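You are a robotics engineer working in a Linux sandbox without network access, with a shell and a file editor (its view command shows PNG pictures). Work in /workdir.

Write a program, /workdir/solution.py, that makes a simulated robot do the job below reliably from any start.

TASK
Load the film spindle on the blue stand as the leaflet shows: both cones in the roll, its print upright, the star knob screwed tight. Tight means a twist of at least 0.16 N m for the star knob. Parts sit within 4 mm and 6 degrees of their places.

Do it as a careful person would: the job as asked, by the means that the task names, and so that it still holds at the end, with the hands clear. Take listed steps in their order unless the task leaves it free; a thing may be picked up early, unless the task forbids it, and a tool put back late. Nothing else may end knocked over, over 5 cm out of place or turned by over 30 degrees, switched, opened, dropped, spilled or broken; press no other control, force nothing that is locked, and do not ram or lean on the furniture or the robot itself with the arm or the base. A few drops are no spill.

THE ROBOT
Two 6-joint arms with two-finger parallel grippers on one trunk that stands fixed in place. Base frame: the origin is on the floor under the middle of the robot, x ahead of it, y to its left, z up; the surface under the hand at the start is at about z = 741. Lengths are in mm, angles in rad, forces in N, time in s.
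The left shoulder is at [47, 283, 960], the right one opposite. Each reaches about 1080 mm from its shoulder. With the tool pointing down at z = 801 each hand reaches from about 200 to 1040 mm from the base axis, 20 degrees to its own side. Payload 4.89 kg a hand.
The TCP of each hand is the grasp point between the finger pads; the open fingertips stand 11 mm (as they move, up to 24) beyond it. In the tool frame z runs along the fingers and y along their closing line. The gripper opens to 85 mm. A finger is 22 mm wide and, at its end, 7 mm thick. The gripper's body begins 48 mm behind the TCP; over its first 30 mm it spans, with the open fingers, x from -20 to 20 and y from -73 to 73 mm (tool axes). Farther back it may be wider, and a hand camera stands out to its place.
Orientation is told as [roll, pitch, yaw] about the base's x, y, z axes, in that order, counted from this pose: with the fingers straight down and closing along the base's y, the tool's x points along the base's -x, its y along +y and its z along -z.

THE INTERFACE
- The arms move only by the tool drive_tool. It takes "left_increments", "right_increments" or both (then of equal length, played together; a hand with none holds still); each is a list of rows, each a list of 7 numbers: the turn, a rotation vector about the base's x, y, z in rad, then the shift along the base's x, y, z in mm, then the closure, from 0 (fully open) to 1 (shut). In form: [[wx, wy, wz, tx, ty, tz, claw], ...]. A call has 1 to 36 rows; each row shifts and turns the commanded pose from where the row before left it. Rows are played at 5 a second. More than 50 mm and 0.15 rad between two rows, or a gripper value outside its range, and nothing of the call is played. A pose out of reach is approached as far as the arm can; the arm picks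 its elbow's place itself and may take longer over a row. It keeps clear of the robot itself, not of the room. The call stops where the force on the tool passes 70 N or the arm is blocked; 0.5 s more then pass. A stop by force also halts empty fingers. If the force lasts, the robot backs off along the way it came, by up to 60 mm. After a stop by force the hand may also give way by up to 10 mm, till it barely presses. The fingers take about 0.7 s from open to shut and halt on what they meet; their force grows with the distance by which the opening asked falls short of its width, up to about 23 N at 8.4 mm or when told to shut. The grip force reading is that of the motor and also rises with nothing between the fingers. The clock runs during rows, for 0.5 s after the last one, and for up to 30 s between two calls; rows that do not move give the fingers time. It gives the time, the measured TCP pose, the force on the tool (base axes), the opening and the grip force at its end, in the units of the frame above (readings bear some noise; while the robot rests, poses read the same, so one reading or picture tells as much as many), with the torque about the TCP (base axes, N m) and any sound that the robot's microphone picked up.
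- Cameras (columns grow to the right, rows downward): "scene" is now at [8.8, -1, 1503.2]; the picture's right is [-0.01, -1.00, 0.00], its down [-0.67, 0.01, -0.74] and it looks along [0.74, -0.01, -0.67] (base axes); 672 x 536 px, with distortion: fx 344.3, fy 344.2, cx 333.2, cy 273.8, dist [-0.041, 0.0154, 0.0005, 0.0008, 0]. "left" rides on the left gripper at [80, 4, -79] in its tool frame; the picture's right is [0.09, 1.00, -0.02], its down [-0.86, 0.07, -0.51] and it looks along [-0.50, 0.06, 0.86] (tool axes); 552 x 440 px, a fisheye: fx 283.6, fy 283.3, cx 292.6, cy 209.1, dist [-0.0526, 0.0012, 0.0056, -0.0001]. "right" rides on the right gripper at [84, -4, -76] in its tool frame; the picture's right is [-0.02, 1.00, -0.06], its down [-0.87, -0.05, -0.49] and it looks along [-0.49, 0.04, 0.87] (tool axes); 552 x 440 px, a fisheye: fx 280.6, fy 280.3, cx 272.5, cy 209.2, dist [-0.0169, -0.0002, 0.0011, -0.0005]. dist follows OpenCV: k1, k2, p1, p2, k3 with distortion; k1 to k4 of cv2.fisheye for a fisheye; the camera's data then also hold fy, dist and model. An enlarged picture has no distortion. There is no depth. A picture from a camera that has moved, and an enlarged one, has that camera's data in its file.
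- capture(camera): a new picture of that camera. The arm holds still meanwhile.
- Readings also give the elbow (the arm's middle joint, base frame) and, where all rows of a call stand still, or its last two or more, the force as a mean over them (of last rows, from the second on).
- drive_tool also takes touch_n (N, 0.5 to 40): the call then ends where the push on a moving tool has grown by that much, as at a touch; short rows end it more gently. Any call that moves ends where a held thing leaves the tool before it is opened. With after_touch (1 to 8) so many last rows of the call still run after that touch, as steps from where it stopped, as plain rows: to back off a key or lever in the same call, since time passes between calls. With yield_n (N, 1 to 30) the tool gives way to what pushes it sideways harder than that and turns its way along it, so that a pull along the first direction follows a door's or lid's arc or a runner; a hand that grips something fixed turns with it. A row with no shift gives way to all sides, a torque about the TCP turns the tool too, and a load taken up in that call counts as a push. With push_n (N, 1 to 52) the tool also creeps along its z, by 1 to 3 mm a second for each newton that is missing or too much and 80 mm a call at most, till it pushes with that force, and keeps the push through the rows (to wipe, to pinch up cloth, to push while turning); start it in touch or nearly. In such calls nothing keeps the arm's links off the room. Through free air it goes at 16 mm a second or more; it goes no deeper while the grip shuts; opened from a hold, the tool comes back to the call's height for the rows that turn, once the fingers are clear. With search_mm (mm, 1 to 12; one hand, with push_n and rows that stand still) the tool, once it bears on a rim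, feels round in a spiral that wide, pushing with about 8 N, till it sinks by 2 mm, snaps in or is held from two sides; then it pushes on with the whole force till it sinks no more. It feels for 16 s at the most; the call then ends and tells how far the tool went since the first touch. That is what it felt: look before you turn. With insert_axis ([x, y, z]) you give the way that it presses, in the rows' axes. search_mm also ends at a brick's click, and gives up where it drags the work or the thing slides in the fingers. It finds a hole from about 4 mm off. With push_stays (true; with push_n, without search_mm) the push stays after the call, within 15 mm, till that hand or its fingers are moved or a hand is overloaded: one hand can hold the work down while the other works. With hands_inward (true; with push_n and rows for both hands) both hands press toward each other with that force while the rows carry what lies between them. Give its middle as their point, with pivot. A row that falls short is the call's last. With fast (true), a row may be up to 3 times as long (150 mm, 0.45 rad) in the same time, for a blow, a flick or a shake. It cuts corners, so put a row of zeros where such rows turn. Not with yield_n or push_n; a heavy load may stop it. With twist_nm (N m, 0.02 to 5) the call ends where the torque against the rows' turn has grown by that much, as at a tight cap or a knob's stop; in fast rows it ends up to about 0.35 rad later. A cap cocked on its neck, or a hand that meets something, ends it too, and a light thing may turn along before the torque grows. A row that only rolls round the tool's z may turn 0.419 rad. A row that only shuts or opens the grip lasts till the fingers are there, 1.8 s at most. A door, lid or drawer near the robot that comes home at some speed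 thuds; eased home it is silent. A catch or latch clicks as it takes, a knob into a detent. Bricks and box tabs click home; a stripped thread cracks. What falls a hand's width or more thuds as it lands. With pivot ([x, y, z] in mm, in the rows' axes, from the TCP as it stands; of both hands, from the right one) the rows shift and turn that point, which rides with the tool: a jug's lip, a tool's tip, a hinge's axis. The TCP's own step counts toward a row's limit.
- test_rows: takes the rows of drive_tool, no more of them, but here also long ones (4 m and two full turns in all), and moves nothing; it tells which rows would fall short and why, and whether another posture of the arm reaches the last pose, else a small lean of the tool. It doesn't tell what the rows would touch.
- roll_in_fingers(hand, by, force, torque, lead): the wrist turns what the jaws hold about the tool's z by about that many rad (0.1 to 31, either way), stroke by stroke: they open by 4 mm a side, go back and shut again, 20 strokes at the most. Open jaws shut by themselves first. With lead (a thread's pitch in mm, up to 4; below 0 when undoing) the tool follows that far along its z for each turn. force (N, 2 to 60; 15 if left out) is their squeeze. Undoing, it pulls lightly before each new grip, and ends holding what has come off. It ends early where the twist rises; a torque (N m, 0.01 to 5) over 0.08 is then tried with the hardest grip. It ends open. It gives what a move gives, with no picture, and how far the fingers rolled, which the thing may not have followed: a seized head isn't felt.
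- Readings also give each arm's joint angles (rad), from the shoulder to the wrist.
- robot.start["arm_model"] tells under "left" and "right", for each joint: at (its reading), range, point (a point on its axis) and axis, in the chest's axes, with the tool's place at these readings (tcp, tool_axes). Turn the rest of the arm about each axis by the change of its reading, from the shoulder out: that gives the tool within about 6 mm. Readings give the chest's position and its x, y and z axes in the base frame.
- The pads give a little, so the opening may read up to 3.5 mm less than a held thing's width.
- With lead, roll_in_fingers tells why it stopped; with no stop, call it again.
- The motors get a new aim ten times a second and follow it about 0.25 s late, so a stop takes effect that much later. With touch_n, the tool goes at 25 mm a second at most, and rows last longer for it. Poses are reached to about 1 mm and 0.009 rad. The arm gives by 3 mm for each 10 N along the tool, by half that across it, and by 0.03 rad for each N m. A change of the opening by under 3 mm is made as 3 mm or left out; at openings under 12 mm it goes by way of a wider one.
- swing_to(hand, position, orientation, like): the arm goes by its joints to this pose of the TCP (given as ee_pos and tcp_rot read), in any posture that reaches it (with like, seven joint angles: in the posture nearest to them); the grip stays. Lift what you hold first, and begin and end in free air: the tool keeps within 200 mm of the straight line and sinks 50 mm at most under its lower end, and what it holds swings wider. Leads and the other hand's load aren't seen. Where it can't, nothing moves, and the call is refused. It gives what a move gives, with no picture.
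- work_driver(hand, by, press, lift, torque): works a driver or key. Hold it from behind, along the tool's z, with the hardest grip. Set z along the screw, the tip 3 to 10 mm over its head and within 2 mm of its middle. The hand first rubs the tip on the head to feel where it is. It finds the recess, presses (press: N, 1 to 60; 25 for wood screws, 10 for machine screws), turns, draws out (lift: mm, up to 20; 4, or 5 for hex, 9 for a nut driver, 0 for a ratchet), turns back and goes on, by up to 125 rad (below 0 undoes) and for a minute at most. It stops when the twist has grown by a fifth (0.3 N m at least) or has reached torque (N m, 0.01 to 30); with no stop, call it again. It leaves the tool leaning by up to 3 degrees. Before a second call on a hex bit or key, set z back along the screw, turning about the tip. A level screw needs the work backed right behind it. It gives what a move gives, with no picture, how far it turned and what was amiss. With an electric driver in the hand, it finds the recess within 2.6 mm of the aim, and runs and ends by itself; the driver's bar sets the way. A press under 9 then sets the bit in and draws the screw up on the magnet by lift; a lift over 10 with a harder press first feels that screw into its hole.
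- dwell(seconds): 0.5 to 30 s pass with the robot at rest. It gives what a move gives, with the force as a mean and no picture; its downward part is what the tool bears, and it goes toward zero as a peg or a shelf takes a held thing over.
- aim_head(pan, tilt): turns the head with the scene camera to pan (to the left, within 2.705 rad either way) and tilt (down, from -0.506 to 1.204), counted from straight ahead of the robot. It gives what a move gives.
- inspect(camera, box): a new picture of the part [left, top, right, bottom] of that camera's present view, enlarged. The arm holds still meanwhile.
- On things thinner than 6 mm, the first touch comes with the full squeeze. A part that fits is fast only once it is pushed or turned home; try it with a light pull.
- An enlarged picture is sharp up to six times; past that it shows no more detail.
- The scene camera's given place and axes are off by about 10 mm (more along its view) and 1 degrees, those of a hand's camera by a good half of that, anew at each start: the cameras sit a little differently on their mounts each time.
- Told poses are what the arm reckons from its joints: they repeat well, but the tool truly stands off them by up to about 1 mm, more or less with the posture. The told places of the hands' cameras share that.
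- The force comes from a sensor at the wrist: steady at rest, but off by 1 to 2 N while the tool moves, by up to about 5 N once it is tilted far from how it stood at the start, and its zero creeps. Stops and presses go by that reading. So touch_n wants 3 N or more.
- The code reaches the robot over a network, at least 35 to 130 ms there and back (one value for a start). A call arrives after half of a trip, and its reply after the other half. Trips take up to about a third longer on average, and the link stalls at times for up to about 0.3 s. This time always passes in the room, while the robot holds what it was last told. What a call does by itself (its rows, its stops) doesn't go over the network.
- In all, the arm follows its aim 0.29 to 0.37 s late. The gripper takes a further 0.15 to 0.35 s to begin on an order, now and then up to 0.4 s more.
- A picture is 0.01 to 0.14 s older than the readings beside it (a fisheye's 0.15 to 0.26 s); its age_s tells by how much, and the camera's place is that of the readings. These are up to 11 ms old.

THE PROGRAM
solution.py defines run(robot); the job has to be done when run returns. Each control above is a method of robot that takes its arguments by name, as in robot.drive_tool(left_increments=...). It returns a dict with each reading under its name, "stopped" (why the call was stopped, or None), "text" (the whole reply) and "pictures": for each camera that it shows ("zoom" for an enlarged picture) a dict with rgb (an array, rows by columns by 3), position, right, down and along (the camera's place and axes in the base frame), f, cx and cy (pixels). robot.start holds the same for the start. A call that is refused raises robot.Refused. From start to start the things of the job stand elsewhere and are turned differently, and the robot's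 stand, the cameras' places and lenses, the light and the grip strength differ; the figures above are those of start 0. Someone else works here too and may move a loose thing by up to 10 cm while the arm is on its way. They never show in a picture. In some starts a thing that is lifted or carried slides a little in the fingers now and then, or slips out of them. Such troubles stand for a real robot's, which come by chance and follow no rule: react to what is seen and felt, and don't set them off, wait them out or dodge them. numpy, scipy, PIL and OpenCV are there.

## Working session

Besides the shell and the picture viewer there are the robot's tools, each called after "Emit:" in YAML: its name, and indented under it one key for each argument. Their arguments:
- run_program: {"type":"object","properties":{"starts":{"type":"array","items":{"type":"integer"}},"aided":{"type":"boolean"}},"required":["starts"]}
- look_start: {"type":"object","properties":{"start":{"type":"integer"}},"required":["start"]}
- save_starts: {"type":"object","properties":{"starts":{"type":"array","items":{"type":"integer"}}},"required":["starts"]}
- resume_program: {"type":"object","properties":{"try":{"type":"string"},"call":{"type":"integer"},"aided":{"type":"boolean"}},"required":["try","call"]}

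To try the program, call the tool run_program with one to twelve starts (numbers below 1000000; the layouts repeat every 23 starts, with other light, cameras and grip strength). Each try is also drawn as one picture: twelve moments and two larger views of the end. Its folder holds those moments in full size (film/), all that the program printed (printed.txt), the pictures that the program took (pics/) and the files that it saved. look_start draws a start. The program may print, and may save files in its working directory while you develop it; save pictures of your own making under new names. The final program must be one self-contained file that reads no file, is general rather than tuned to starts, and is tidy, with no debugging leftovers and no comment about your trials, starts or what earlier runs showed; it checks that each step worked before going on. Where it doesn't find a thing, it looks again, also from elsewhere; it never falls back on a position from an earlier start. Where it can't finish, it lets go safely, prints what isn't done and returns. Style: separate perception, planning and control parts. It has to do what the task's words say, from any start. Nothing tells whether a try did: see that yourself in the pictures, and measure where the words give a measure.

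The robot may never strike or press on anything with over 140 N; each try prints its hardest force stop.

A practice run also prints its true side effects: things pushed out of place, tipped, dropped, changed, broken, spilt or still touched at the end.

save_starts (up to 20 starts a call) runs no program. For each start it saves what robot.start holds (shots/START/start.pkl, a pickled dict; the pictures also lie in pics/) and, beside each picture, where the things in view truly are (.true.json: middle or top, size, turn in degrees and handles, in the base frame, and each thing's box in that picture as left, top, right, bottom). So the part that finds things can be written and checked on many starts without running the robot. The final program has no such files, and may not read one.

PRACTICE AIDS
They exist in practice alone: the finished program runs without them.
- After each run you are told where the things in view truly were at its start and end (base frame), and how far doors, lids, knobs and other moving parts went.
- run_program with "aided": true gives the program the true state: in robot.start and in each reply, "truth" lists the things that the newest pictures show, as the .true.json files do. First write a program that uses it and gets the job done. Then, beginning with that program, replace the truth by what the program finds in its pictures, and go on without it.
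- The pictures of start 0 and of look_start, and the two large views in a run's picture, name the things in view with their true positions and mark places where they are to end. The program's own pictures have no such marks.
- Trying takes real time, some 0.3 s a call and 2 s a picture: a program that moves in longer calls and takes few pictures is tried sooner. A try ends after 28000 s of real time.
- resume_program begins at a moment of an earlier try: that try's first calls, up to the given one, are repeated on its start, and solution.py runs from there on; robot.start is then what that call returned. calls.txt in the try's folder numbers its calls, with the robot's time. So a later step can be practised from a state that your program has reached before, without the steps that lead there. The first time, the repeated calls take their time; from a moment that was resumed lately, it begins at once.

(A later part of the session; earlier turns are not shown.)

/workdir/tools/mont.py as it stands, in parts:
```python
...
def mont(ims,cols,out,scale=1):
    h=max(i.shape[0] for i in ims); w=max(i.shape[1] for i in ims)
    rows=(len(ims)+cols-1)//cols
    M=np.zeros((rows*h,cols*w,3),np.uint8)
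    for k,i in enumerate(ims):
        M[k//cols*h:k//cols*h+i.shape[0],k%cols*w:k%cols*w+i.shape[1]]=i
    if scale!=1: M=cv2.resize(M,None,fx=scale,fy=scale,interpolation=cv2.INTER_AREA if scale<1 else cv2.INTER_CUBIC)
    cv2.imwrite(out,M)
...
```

View /workdir/my/m1.png

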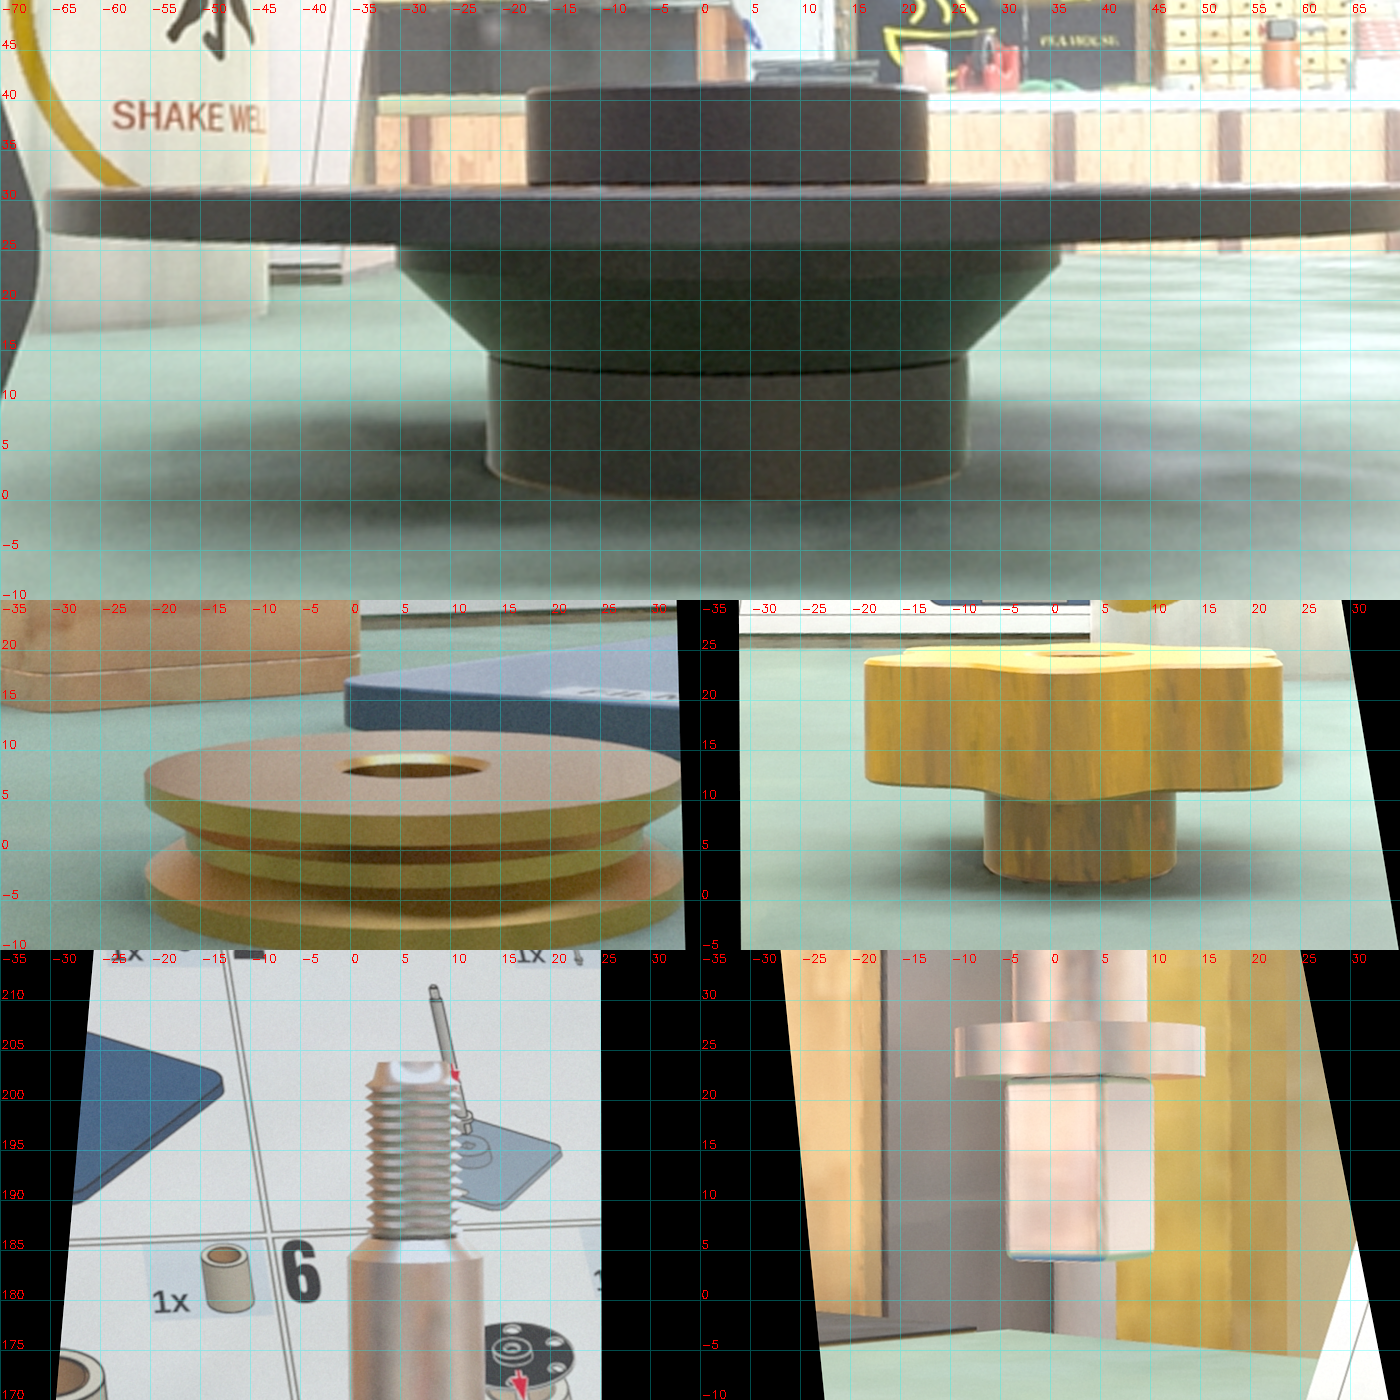

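```bash
cd /workdir && ls && cat exp/base.py exp/common.py && cat tools/ortho.py tools/mont.py tools/last.sh
```

```text
exp
my
pics
runs
shots
solution.py
start0
tools
import numpy as np, cv2, pickle, time
from scipy.spatial.transform import Rotation as Rot
DOWN=np.diag([-1.,1.,-1.])
def rotv(v): return Rot.from_rotvec(v).as_matrix()
def attitude(az,lean=0.,spin=0.):
    """fingers lean toward azimuth az; spin about tool z"""
    return rotv([0,0,az])@rotv([0,-lean,0])@DOWN@rotv([0,0,spin])
class Bot:
    def __init__(s,robot):
        s.r=robot; s.last=robot.start; s.claw={'left':0.,'right':0.}; s.log=[]
        for c in ('scene','left','right'):
            if c not in robot.start['pictures']: robot.start['pictures'][c]=robot.capture(camera=c)['pictures'][c]
        if 'left_ee_pos' not in s.last:
            s.last=robot.dwell(seconds=0.5); robot.start.update({k:v for k,v in s.last.items() if k!='pictures'})
        s.cmd={h:s.pose(h) for h in ('left','right')}
    def pose(s,h):
        return np.array(s.last[h+'_ee_pos']), Rot.from_euler('xyz',s.last[h+'_tcp_rot']).as_matrix()@DOWN
    def show(s,h,tag=''):
        l=s.last
        print(f"[{l['time']:.1f}] {tag} {h} p={l[h+'_ee_pos']} r={l[h+'_tcp_rot']} F={l[h+'_ft_force']} T={l[h+'_ft_torque']} w={l[h+'_grip_width']} g={l[h+'_gripper_force']} stop={str(l['stopped'])[:70]}", {k:v for k,v in l.items() if k not in ('text','pictures','truth','stopped','time') and not k.startswith(('left_','right_','chest','head','stopped','left j','right j'))})
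    def move(s,h,p=None,R=None,claw=None,step=40,hold=0,tag='',from_meas=False,**kw):
        p0,R0=s.pose(h) if from_meas else s.cmd[h]
        p=p0 if p is None else np.array(p,float); R=R0 if R is None else R
        if claw is not None: s.claw[h]=claw
        w=Rot.from_matrix(R@R0.T).as_rotvec(); d=p-p0
        n=max(1,int(np.ceil(max(np.linalg.norm(d)/step,np.linalg.norm(w)/0.14))))
        rows=[[*(w/n),*(d/n),s.claw[h]]]*n+[[0,0,0,0,0,0,s.claw[h]]]*hold
        for i in range(0,len(rows),36):
            s.last=s.r.drive_tool(**{h+'_increments':[[float(x) for x in r] for r in rows[i:i+36]]},**kw)
            if s.last['stopped']: break
        s.cmd[h]=(p,R) if not s.last['stopped'] else (np.r_[p[:2],s.pose(h)[0][2]] if np.linalg.norm(d[:2])<1 else s.pose(h)[0],R if np.linalg.norm(w)<0.02 else s.pose(h)[1])
        s.show(h,f'{tag} ->{np.round(p,1)}')
        return s.last
    def grip(s,h,claw):
        s.claw[h]=claw
        s.last=s.r.drive_tool(**{h+'_increments':[[0,0,0,0,0,0,claw]]*3}); s.show(h,f'grip {claw}')
    def pic(s,cam,box=None,tag=''):
        r=s.r.capture(camera=cam) if box is None else s.r.inspect(camera=cam,box=[int(b) for b in box])
        P=list(r['pictures'].values())[0]
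        s.log.append(dict(cam=cam,box=box,tag=tag,pic=P,state={k:v for k,v in s.last.items() if k!='pictures'},truth=r.get('truth')))
        return P
    def save(s):
        pickle.dump(s.log,open('log.pkl','wb'))
def project(P,X):
    X=np.atleast_2d(X)-P['position']; x=X@P['right']; y=X@P['down']; z=X@P['along']
    m=P.get('model'); fy=P.get('fy',P['f'])
    if m=='fisheye':
        r=np.hypot(x,y)+1e-12; t=np.arctan2(r,z); k=P['dist']
        td=t*(1+k[0]*t**2+k[1]*t**4+k[2]*t**6+k[3]*t**8); a=x/r*td; b=y/r*td
    else:
        a=x/z; b=y/z
        if m=='radial':
            k1,k2,p1,p2,k3=P['dist']; r2=a*a+b*b; g=1+k1*r2+k2*r2**2+k3*r2**3
            a,b=a*g+2*p1*a*b+p2*(r2+2*a*a), b*g+p1*(r2+2*b*b)+2*p2*a*b
    return np.stack([P['f']*a+P['cx'],fy*b+P['cy']],1)
def camnow(b,cam):
    P=dict(b.r.start['pictures'][cam])
    if cam!='scene':
        st=b.r.start
        p0=np.array(st[cam+'_ee_pos']); R0=Rot.from_euler('xyz',st[cam+'_tcp_rot']).as_matrix()@DOWN
        p,R=b.pose(cam); Q=R@R0.T
        P['position']=p+Q@(P['position']-p0)
        for k in ('right','down','along'): P[k]=Q@P[k]
    return P
def zoom(b,cam,X,rad,tag=''):
    P=camnow(b,cam); X=np.array(X,float)
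    uv=project(P,X+rad*np.vstack([np.eye(3),-np.eye(3)])); lo=uv.min(0); hi=uv.max(0)
    H,W=P['rgb'].shape[:2]
    return b.pic(cam,[max(0,lo[0]),max(0,lo[1]),min(W,hi[0]),min(H,hi[1])],tag)
d=np.radians
def tipz(w): return 24-57.15+np.sqrt(57.15**2-((w-12)/2)**2)
def truth(b,name,tilt=None):
    r=b.r.capture(camera='scene')
    out=[t for t in r['truth'] if t['name'].endswith(name) and (tilt is None or abs(t['tilt']-tilt)<60)]
    for t in out: print('   TRUTH',{k:v for k,v in t.items() if k not in('box','size')})
    return out
def corner_tcp(pt,R,w):
    """TCP that puts the pads' lowest corner line on pt"""
    lean=np.arccos(-R[2,2])
    return np.array(pt,float)-R@np.array([11 if lean>0.1 else 0,0,tipz(w)])
def go(b,h,p,R=None,**kw):
    b.move(h,p,R,hold=2,**kw)
def claw(w): return 1-w/85.
UP=np.array([0,0,1.])
def txt(r):
    print('   TEXT',[l for l in r['text'].split('\n') if not l.startswith(('left_','right_','chest','head','time','stopped','left j','right j'))])
import sys; sys.path.insert(0,'/workdir/exp')
from base import *
def ortho(P,o,u,v,ur,vr,k=5,grid=10):
    """picture P resampled on plane o+a*u+b*v (a right, b up)"""
    a=np.arange(ur[0],ur[1],1/k); b=np.arange(vr[1],vr[0],-1/k)
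    A,B=np.meshgrid(a,b); X=np.array(o)+A.reshape(-1,1)*np.array(u)+B.reshape(-1,1)*np.array(v)
    uv=project(P,X).astype(np.float32).reshape(*A.shape,2)
    im=cv2.remap(P['rgb'][...,::-1],uv[...,0],uv[...,1],cv2.INTER_CUBIC)
    im=(255*(im/255.)**0.7).astype(np.uint8)
    ov=im.copy()
    for g in range(int(np.ceil(ur[0]/grid))*grid,int(ur[1]),grid):
        x=int(round((g-ur[0])*k)); cv2.line(ov,(x,0),(x,im.shape[0]),(255,255,0),1); cv2.putText(im,str(g),(x+1,12),0,0.38,(0,0,255),1); cv2.putText(ov,str(g),(x+1,12),0,0.38,(0,0,255),1)
    for g in range(int(np.ceil(vr[0]/grid))*grid,int(vr[1]),grid):
        y=int(round((vr[1]-g)*k)); cv2.line(ov,(0,y),(im.shape[1],y),(255,255,0),1); cv2.putText(im,str(g),(1,y-2),0,0.38,(0,0,255),1); cv2.putText(ov,str(g),(1,y-2),0,0.38,(0,0,255),1)
    return cv2.addWeighted(im,0.7,ov,0.3,0)
import sys,cv2,numpy as np
def mont(ims,cols,out,scale=1):
    h=max(i.shape[0] for i in ims); w=max(i.shape[1] for i in ims)
    rows=(len(ims)+cols-1)//cols
    M=np.zeros((rows*h,cols*w,3),np.uint8)
    for k,i in enumerate(ims):
        M[k//cols*h:k//cols*h+i.shape[0],k%cols*w:k%cols*w+i.shape[1]]=i
    if scale!=1: M=cv2.resize(M,None,fx=scale,fy=scale,interpolation=cv2.INTER_AREA if scale<1 else cv2.INTER_CUBIC)
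    cv2.imwrite(out,M)
if __name__=='__main__':
    mont([cv2.imread(f) for f in sys.argv[4:]],int(sys.argv[2]),sys.argv[1],float(sys.argv[3]))
#!/bin/bash
cd /workdir; d=$(ls -d runs/* | tail -1); date; sed -e 's/{"[a-z]* joints allow[^]]*\]//' $d/printed.txt | cut -c1-260; python3 - <<X
import sys; sys.path.insert(0,'tools')
from ortho import *; from mont import mont
L=pickle.load(open('$d/log.pkl','rb'))
ims=[]
for l in L:
    im=l['pic']['rgb'][...,::-1]
    if l['cam']!='scene': im=im[::-1,::-1]
    im=cv2.resize(im,None,fx=480/max(im.shape),fy=480/max(im.shape),interpolation=cv2.INTER_AREA); cv2.putText(im,l['tag'],(3,18),0,0.6,(0,0,255),2); ims.append(im)
mont(ims,${1:-3},'my/m1.png')
X
```

```bash
cd /workdir && ls runs shots exp && cat exp/e4.py exp/e5.py exp/e8.py
```

```text
exp:
base.py
common.py
e1.py
e2.py
e3.py
e4.py
e5.py
e6.py
e7.py
e8.py

runs:
001_start0
003_start6
005_start52
006_start52
007_start52
008_start52
009_start52
010_start52
011_start52
012_start52
013_start52

shots:
0
1
10
11
12
13
14
15
16
17
18
19
2
29
3
30
32
33
34
35
36
38
4
40
5
52
53
55
56
57
58
59
6
61
63
7
75
8
9
98
def run(robot):
    b=Bot(robot); Z=741; S=np.array([735,-22,741.])
    try:
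        h='right'
        for lean in (0,20,42):
            R=attitude(0,d(lean)); g=corner_tcp([600,-300,Z],R,51)
            b.move(h,g+UP*15,R,claw=0.4,hold=2); b.move(h,g-UP*6,R,step=1,touch_n=3,tag=f'table touch expected {g[2]:.1f}'); b.move(h,g+UP*40,R)
        az=d(10); R=attitude(az,d(42)); side=R[:,1]*-41.5
        g=corner_tcp(np.array([904,-254,865-24])+side,R,20)
        b.move(h,[600,-300,950],R,claw=claw(40))
        b.move(h,g+UP*60,R); go(b,h,g,R,step=10,touch_n=6); b.grip(h,1); truth(b,'roll'); b.pic(h,tag='roll gripped')
        b.move(h,g+UP*30,R,step=10,hold=3); truth(b,'roll')
        b.move(h,g+UP*240,R,hold=3); b.pic(h,tag='roll up')
        az=d(25); a=np.array([np.cos(az),np.sin(az),0]); R=attitude(az,d(42)); side=R[:,1]*-41.5
        g=corner_tcp(S+UP*100+side,R,20)
        go(b,h,g+UP*240,R); truth(b,'roll'); b.pic(h,tag='roll over')
        b.move(h,g+UP*100,R,step=5,touch_n=5);  b.pic(h,tag='roll mid'); zoom(b,'scene',S+UP*150,130,'mid_scene')
        b.move(h,g+UP*50,R,step=4,touch_n=7); truth(b,'roll'); truth(b,'spindle');  b.pic(h,tag='roll down');zoom(b,'left',S+UP*200,80,'roll down')
        b.grip(h,claw(34)); truth(b,'roll')
        b.move(h,b.pose(h)[0]+UP*80,R,step=10); truth(b,'roll')
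        for name,c,w,zg,seat,tilt in (('plate',[694,-397],42,28,159,180),('disc',[701,-210],42,1,196,None),('knob',[619,-198],37,8,None,None)):
            az=d(20) if name!='knob' else d(174-180+30)
            if name=='knob': az=d(-6)
            R=attitude(az,0); g=corner_tcp([*c,Z+zg],R,w)
            b.move(h,g+UP*250,R,claw=claw(w+18));b.move(h,g+UP*50,R); go(b,h,g,R,step=15); b.grip(h,1.0); truth(b,name,tilt)
            zoom(b,h,[*c,Z+zg+5],45,name+'_gripped')
            b.move(h,g+UP*30,R,step=10,hold=3)
            b.move(h,g+UP*240,R,hold=3)
            g=corner_tcp(S+UP*zg,R,w)
            b.move(h,g+UP*240,R); go(b,h,g+UP*222,R); truth(b,name,tilt); truth(b,'spindle')
            zoom(b,h,S+UP*220,45,name+'_over')
            if seat is None: break
            b.move(h,g+UP*(seat-5),R,step=3,touch_n=6); truth(b,name,tilt)
            b.grip(h,claw(w+18)); truth(b,name,tilt)
            b.move(h,b.pose(h)[0]+UP*60,R)
    finally: b.save()
def run(robot):
    b=Bot(robot); Z=741; S=np.array([735,-22,741.])
    try:
        h='right'
        b.claw[h]=1
        az=d(25); a=np.array([np.cos(az),np.sin(az),0]); R=attitude(az,d(42)); side=R[:,1]*-41.5
        g=corner_tcp(S+UP*100+side,R,20)
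        b.move(h,g+UP*100,R,step=5,touch_n=5);  b.pic(h,tag='roll mid'); zoom(b,'scene',S+UP*150,130,'mid_scene')
        b.move(h,g+UP*50,R,step=4,touch_n=7); truth(b,'roll'); truth(b,'spindle');  b.pic(h,tag='roll down');zoom(b,'left',S+UP*200,80,'roll down')
        b.grip(h,claw(34)); truth(b,'roll')
        b.move(h,b.pose(h)[0]+UP*80,R,step=10); truth(b,'roll')
        for name,c,w,zg,seat,tilt in (('plate',[694,-397],42,28,159,180),('disc',[701,-210],42,1,196,None),('knob',[619,-198],37,8,None,None)):
            az=d(20) if name!='knob' else d(174-180+30)
            if name=='knob': az=d(-6)
            R=attitude(az,0); g=corner_tcp([*c,Z+zg],R,w)
            b.move(h,g+UP*250,R,claw=claw(w+18));b.move(h,g+UP*50,R); go(b,h,g,R,step=15); b.grip(h,1.0); truth(b,name,tilt)
            zoom(b,h,[*c,Z+zg+5],45,name+'_gripped')
            b.move(h,g+UP*30,R,step=10,hold=3)
            b.move(h,g+UP*240,R,hold=3)
            g=corner_tcp(S+UP*zg,R,w)
            b.move(h,g+UP*240,R); go(b,h,g+UP*222,R); truth(b,name,tilt); truth(b,'spindle')
            zoom(b,h,S+UP*220,45,name+'_over')
            if seat is None: break
            b.move(h,g+UP*(seat-5),R,step=3,touch_n=6); truth(b,name,tilt)
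            b.grip(h,claw(w+18)); truth(b,name,tilt)
            b.move(h,b.pose(h)[0]+UP*60,R)
    finally: b.save()
def run(robot):
    b=Bot(robot); Z=741; S=np.array([735,-22,741.])
    try:
        h='right'; b.show(h); truth(b,'knob')
        if b.last['right_grip_width']<10: return
        def turn(a,c,lead=0,step=0.3,**kw):
            n=int(np.ceil(abs(a)/step)); z=b.pose(h)[1][:,2]
            b.last=robot.drive_tool(right_increments=[[*(z*a/n),0,0,-lead*a/n/6.283,c]]*n+[[0]*6+[c]]*2,**kw); b.show(h,f'turn {a:.2f}'); return b.last['stopped']
        turn(2.4,1,1.5,0.2,twist_nm=0.15)
        for i in range(9):
            b.grip(h,claw(58)); turn(-d(300),claw(58),step=0.4); b.grip(h,1)
            st=turn(d(300),1,1.5,0.2,twist_nm=0.12); truth(b,'knob')
            if st: print(st); break
        b.grip(h,claw(58)); turn(-d(60),claw(58),step=0.4); b.grip(h,1)
        for i in range(14):
            turn(0.03,1); truth(b,'knob'); truth(b,'stand')
    finally: b.save()
```

View /workdir/start0/pics/000_scene.png

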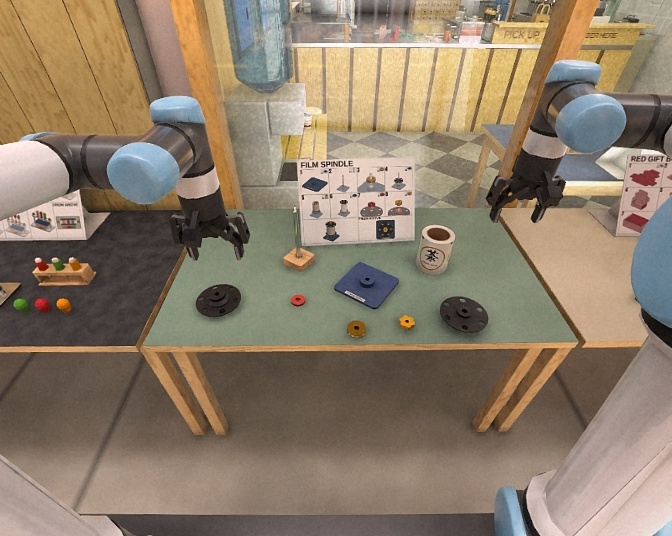

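```bash
cd /workdir && python3 - <<'X'
import sys; sys.path.insert(0,'tools')
from ortho import *; from mont import mont
L=pickle.load(open('runs/006_start52/log.pkl','rb'))
ims=[]
for l in L:
    im=l['pic']['rgb'][...,::-1]
    print(l['cam'],l['tag'],l['box'],im.shape,{k:(np.round(v,3) if k!='model' else v) for k,v in l['pic'].items() if k not in ('rgb','right','down')})
    if l['cam']!='scene': im=im[::-1,::-1]
    im=cv2.resize(im,None,fx=330/max(im.shape),fy=330/max(im.shape),interpolation=cv2.INTER_AREA); cv2.putText(im,l['tag'],(3,18),0,0.6,(0,0,255),2); ims.append(im)
mont(ims,6,'my/m1.png')
X
```

```text
left plateA_top [np.float64(193.29708240719586), 0, np.float64(409.84265232793456), np.float64(181.2691412118983)] (552, 552, 3) {'position': array([723.4, 353.8, 946.1]), 'along': array([ 0.499, -0.039, -0.866]), 'f': np.float64(496.5), 'cx': np.float64(245.6), 'cy': np.float64(582.8), 'age_s': np.float64(0.19)}
left plateA_obl [np.float64(194.03860113888487), np.float64(65.50958877329498), np.float64(419.16093786064744), np.float64(293.16833179784476)] (552, 552, 3) {'position': array([610.6, 353.5, 885.7]), 'along': array([ 0.765, -0.039, -0.642]), 'f': np.float64(558.0), 'cx': np.float64(231.7), 'cy': np.float64(372.0), 'age_s': np.float64(0.198)}
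left plateA_side [np.float64(209.0955744001989), np.float64(183.42628446877944), np.float64(408.5452331405618), np.float64(379.5580745108563)] (552, 552, 3) {'position': array([529.5, 353.9, 775. ]), 'along': array([ 0.949, -0.038, -0.314]), 'f': np.float64(620.1), 'cx': np.float64(221.2), 'cy': np.float64(79.0), 'age_s': np.float64(0.189)}
left pulley_top [np.float64(251.66915893459094), np.float64(30.024732123315744), np.float64(356.54023081837875), np.float64(129.12948660061988)] (552, 552, 3) {'position': array([646.7, 102. , 919.6]), 'along': array([ 0.456, -0.208, -0.866]), 'f': np.float64(1093.6), 'cx': np.float64(213.2), 'cy': np.float64(897.8), 'age_s': np.float64(0.208)}
left pulley_obl [np.float64(256.0677293731104), np.float64(152.19803706638848), np.float64(364.96311925155885), np.float64(244.78725444356374)] (552, 552, 3) {'position': array([540.7, 140.7, 860.1]), 'along': array([ 0.704, -0.297, -0.645]), 'f': np.float64(1367.1), 'cx': np.float64(176.1), 'cy': np.float64(358.0), 'age_s': np.float64(0.216)}
left pulley_side [np.float64(255.4971511761275), np.float64(190.77118355947297), np.float64(374.648699772628), np.float64(313.5686226509664)] (552, 552, 3) {'position': array([511.7, 151.6, 774. ]), 'along': array([ 0.879, -0.363, -0.309]), 'f': np.float64(1153.2), 'cx': np.float64(166.9), 'cy': np.float64(101.8), 'age_s': np.float64(0.193)}
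left stand_top [np.float64(141.75031235071057), 0, np.float64(459.2046210403268), np.float64(231.18812107915002)] (552, 552, 3) {'position': array([728.9, -25.8, 936. ]), 'along': array([ 0.499, -0.038, -0.866]), 'f': np.float64(300.7), 'cx': np.float64(253.1), 'cy': np.float64(455.1), 'age_s': np.float64(0.204)}
left stand_obl [np.float64(141.94028100634105), 0, np.float64(467.6155075543188), np.float64(388.5483642811223)] (552, 552, 3) {'position': array([616.5, -26.1, 875.8]), 'along': array([ 0.764, -0.037, -0.645]), 'f': np.float64(248.2), 'cx': np.float64(247.8), 'cy': np.float64(322.2), 'age_s': np.float64(0.188)}
left stand_side [np.float64(181.6870042611505), np.float64(155.95286952744448), np.float64(433.20501578870136), np.float64(403.6321462791045)] (552, 552, 3) {'position': array([500.5, -25.3, 774.4]), 'along': array([ 0.949, -0.043, -0.311]), 'f': np.float64(442.5), 'cx': np.float64(232.5), 'cy': np.float64(115.9), 'age_s': np.float64(0.199)}
right plateB_top [np.float64(167.3559686408936), 0, np.float64(386.7448511794084), np.float64(200.87514687373277)] (552, 552, 3) {'position': array([ 687.8, -398.5,  946. ]), 'along': array([ 0.455,  0.003, -0.89 ]), 'f': np.float64(509.7), 'cx': np.float64(244.5), 'cy': np.float64(573.3), 'age_s': np.float64(0.185)}
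right plateB_obl [np.float64(153.11811077943383), np.float64(81.48208372092986), np.float64(382.08516537116293), np.float64(313.55311231229666)] (552, 552, 3) {'position': array([ 575.4, -398.1,  885.5]), 'along': array([ 0.733,  0.004, -0.68 ]), 'f': np.float64(579.5), 'cx': np.float64(271.0), 'cy': np.float64(335.0), 'age_s': np.float64(0.202)}
right plateB_side [np.float64(158.24839045918975), np.float64(202.33908962752537), np.float64(361.6872103780034), np.float64(401.78548317848464)] (552, 552, 3) {'position': array([ 494.2, -397.9,  773.7]), 'along': array([ 0.935,  0.   , -0.356]), 'f': np.float64(612.1), 'cx': np.float64(295.2), 'cy': np.float64(45.8), 'age_s': np.float64(0.204)}
right knob_top [np.float64(228.24916949789878), np.float64(49.09331141116286), np.float64(323.98303869810957), np.float64(140.85032893706375)] (552, 552, 3) {'position': array([ 613. , -198.8,  930.5]), 'along': array([ 0.457,  0.002, -0.89 ]), 'f': np.float64(1315.2), 'cx': np.float64(221.5), 'cy': np.float64(931.1), 'age_s': np.float64(0.187)}
right knob_obl [np.float64(218.09806963164678), np.float64(168.17915828372242), np.float64(317.65998194857997), np.float64(248.98267714957598)] (552, 552, 3) {'position': array([ 500.7, -199.2,  870.1]), 'along': array([ 0.73 ,  0.004, -0.683]), 'f': np.float64(1538.2), 'cx': np.float64(265.8), 'cy': np.float64(337.8), 'age_s': np.float64(0.194)}
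right knob_side [np.float64(204.96386257367513), np.float64(221.93774962954026), np.float64(319.1922855042103), np.float64(333.75732999212664)] (552, 552, 3) {'position': array([ 474.3, -199.4,  774.1]), 'along': array([ 0.934,  0.005, -0.356]), 'f': np.float64(1253.1), 'cx': np.float64(297.0), 'cy': np.float64(-3.2), 'age_s': np.float64(0.206)}
right disc_top [np.float64(237.48980482921442), np.float64(57.730768859245245), np.float64(318.60262626023024), np.float64(135.92617600175564)] (552, 552, 3) {'position': array([ 698.1, -215.5,  918. ]), 'along': array([ 0.291,  0.349, -0.891]), 'f': np.float64(1552.8), 'cx': np.float64(200.4), 'cy': np.float64(1029.6), 'age_s': np.float64(0.181)}
right disc_obl [np.float64(229.8447067904721), np.float64(182.28627079232726), np.float64(312.98555381097134), np.float64(257.7915662672922)] (552, 552, 3) {'position': array([ 626.4, -301.4,  857.8]), 'along': array([ 0.468,  0.563, -0.682]), 'f': np.float64(1852.3), 'cx': np.float64(244.0), 'cy': np.float64(272.2), 'age_s': np.float64(0.198)}
right stand2_top [np.float64(233.62137767988554), np.float64(53.85130798451979), np.float64(320.9212766265114), np.float64(137.0668939707176)] (552, 552, 3) {'position': array([730.4, -25.8, 950.4]), 'along': array([ 0.396,  0.226, -0.89 ]), 'f': np.float64(1434.0), 'cx': np.float64(211.4), 'cy': np.float64(981.9), 'age_s': np.float64(0.179)}
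right stand2_obl [np.float64(219.47152389845692), np.float64(160.23701018520592), np.float64(312.66649982172794), np.float64(241.9171139735911)] (552, 552, 3) {'position': array([633. , -82.7, 889.3]), 'along': array([ 0.634,  0.368, -0.68 ]), 'f': np.float64(1632.7), 'cx': np.float64(277.4), 'cy': np.float64(387.0), 'age_s': np.float64(0.186)}
right roll_top [np.float64(177.46043805855146), np.float64(39.72386635634024), np.float64(369.5424475058106), np.float64(225.87680755771868)] (552, 552, 3) {'position': array([ 858.8, -255.2, 1041.2]), 'along': array([ 0.459,  0.001, -0.888]), 'f': np.float64(654.2), 'cx': np.float64(252.9), 'cy': np.float64(529.6), 'age_s': np.float64(0.205)}
right roll_obl [np.float64(173.09963473029535), np.float64(96.24430809189046), np.float64(366.58192393455323), np.float64(279.1455331267899)] (552, 552, 3) {'position': array([ 747.1, -255.7,  980.4]), 'along': array([ 0.734,  0.001, -0.679]), 'f': np.float64(716.5), 'cx': np.float64(264.2), 'cy': np.float64(371.2), 'age_s': np.float64(0.188)}
left tip_side [np.float64(277.3962783157262), np.float64(247.53894474878717), np.float64(344.38007293674184), np.float64(317.01531964008984)] (552, 552, 3) {'position': array([670.7, 157.8, 953.5]), 'along': array([ 0.878, -0.363, -0.311]), 'f': np.float64(1984.2), 'cx': np.float64(125.8), 'cy': np.float64(-239.8), 'age_s': np.float64(0.186)}
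left holder [np.float64(252.19358357440592), np.float64(96.89972497169332), np.float64(362.50897126182), np.float64(194.99308828762065)] (552, 552, 3) {'position': array([670.8, 157.8, 894. ]), 'along': array([ 0.878, -0.363, -0.311]), 'f': np.float64(1271.3), 'cx': np.float64(193.2), 'cy': np.float64(618.4), 'age_s': np.float64(0.204)}
left  None (440, 552, 3) {'position': array([746. , 130.3, 893.8]), 'along': array([ 0.878, -0.363, -0.311]), 'f': np.float64(278.0), 'cx': np.float64(291.0), 'cy': np.float64(213.7), 'fy': np.float64(277.7), 'dist': array([-0.046,  0.009,  0.002, -0.   ]), 'model': 'fisheye', 'age_s': np.float64(0.21)}
left foot_own [np.float64(259.5593057778549), np.float64(34.95686597432996), np.float64(351.47332975968567), np.float64(105.56571952623537)] (552, 552, 3) {'position': array([746. , 129.7, 954. ]), 'along': array([ 0.878, -0.363, -0.311]), 'f': np.float64(1370.4), 'cx': np.float64(189.8), 'cy': np.float64(1104.1), 'age_s': np.float64(0.189)}
left foot_own2 [np.float64(258.76119546982665), np.float64(35.09380971104517), np.float64(350.78127714888984), np.float64(105.83023709171057)] (552, 552, 3) {'position': array([625.3,  14.1, 963.7]), 'along': array([ 0.878, -0.363, -0.311]), 'f': np.float64(1375.3), 'cx': np.float64(195.7), 'cy': np.float64(1102.1), 'age_s': np.float64(0.201)}
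right foot_side [np.float64(186.3211207128341), np.float64(274.6933224369731), np.float64(241.92938821854904), np.float64(344.9399064082716)] (552, 552, 3) {'position': array([ 587.6, -153.9,  834.7]), 'along': array([ 0.597,  0.719, -0.356]), 'f': np.float64(1870.5), 'cx': np.float64(653.4), 'cy': np.float64(-370.6), 'age_s': np.float64(0.181)}
right boss_side [np.float64(195.8326325975433), np.float64(179.93024515598708), np.float64(257.5271253524979), np.float64(254.14651804663308)] (552, 552, 3) {'position': array([ 587.6, -153.9,  834.7]), 'along': array([ 0.597,  0.719, -0.356]), 'f': np.float64(2015.6), 'cx': np.float64(567.8), 'cy': np.float64(294.8), 'age_s': np.float64(0.204)}
scene  None (536, 672, 3) {'position': array([  13.3,    7.8, 1512.9]), 'along': array([ 0.803,  0.063, -0.592]), 'f': np.float64(333.1), 'cx': np.float64(336.8), 'cy': np.float64(275.0), 'fy': np.float64(333.1), 'dist': array([-0.104,  0.017,  0.001,  0.001,  0.   ]), 'model': 'radial', 'age_s': np.float64(0.05)}
```

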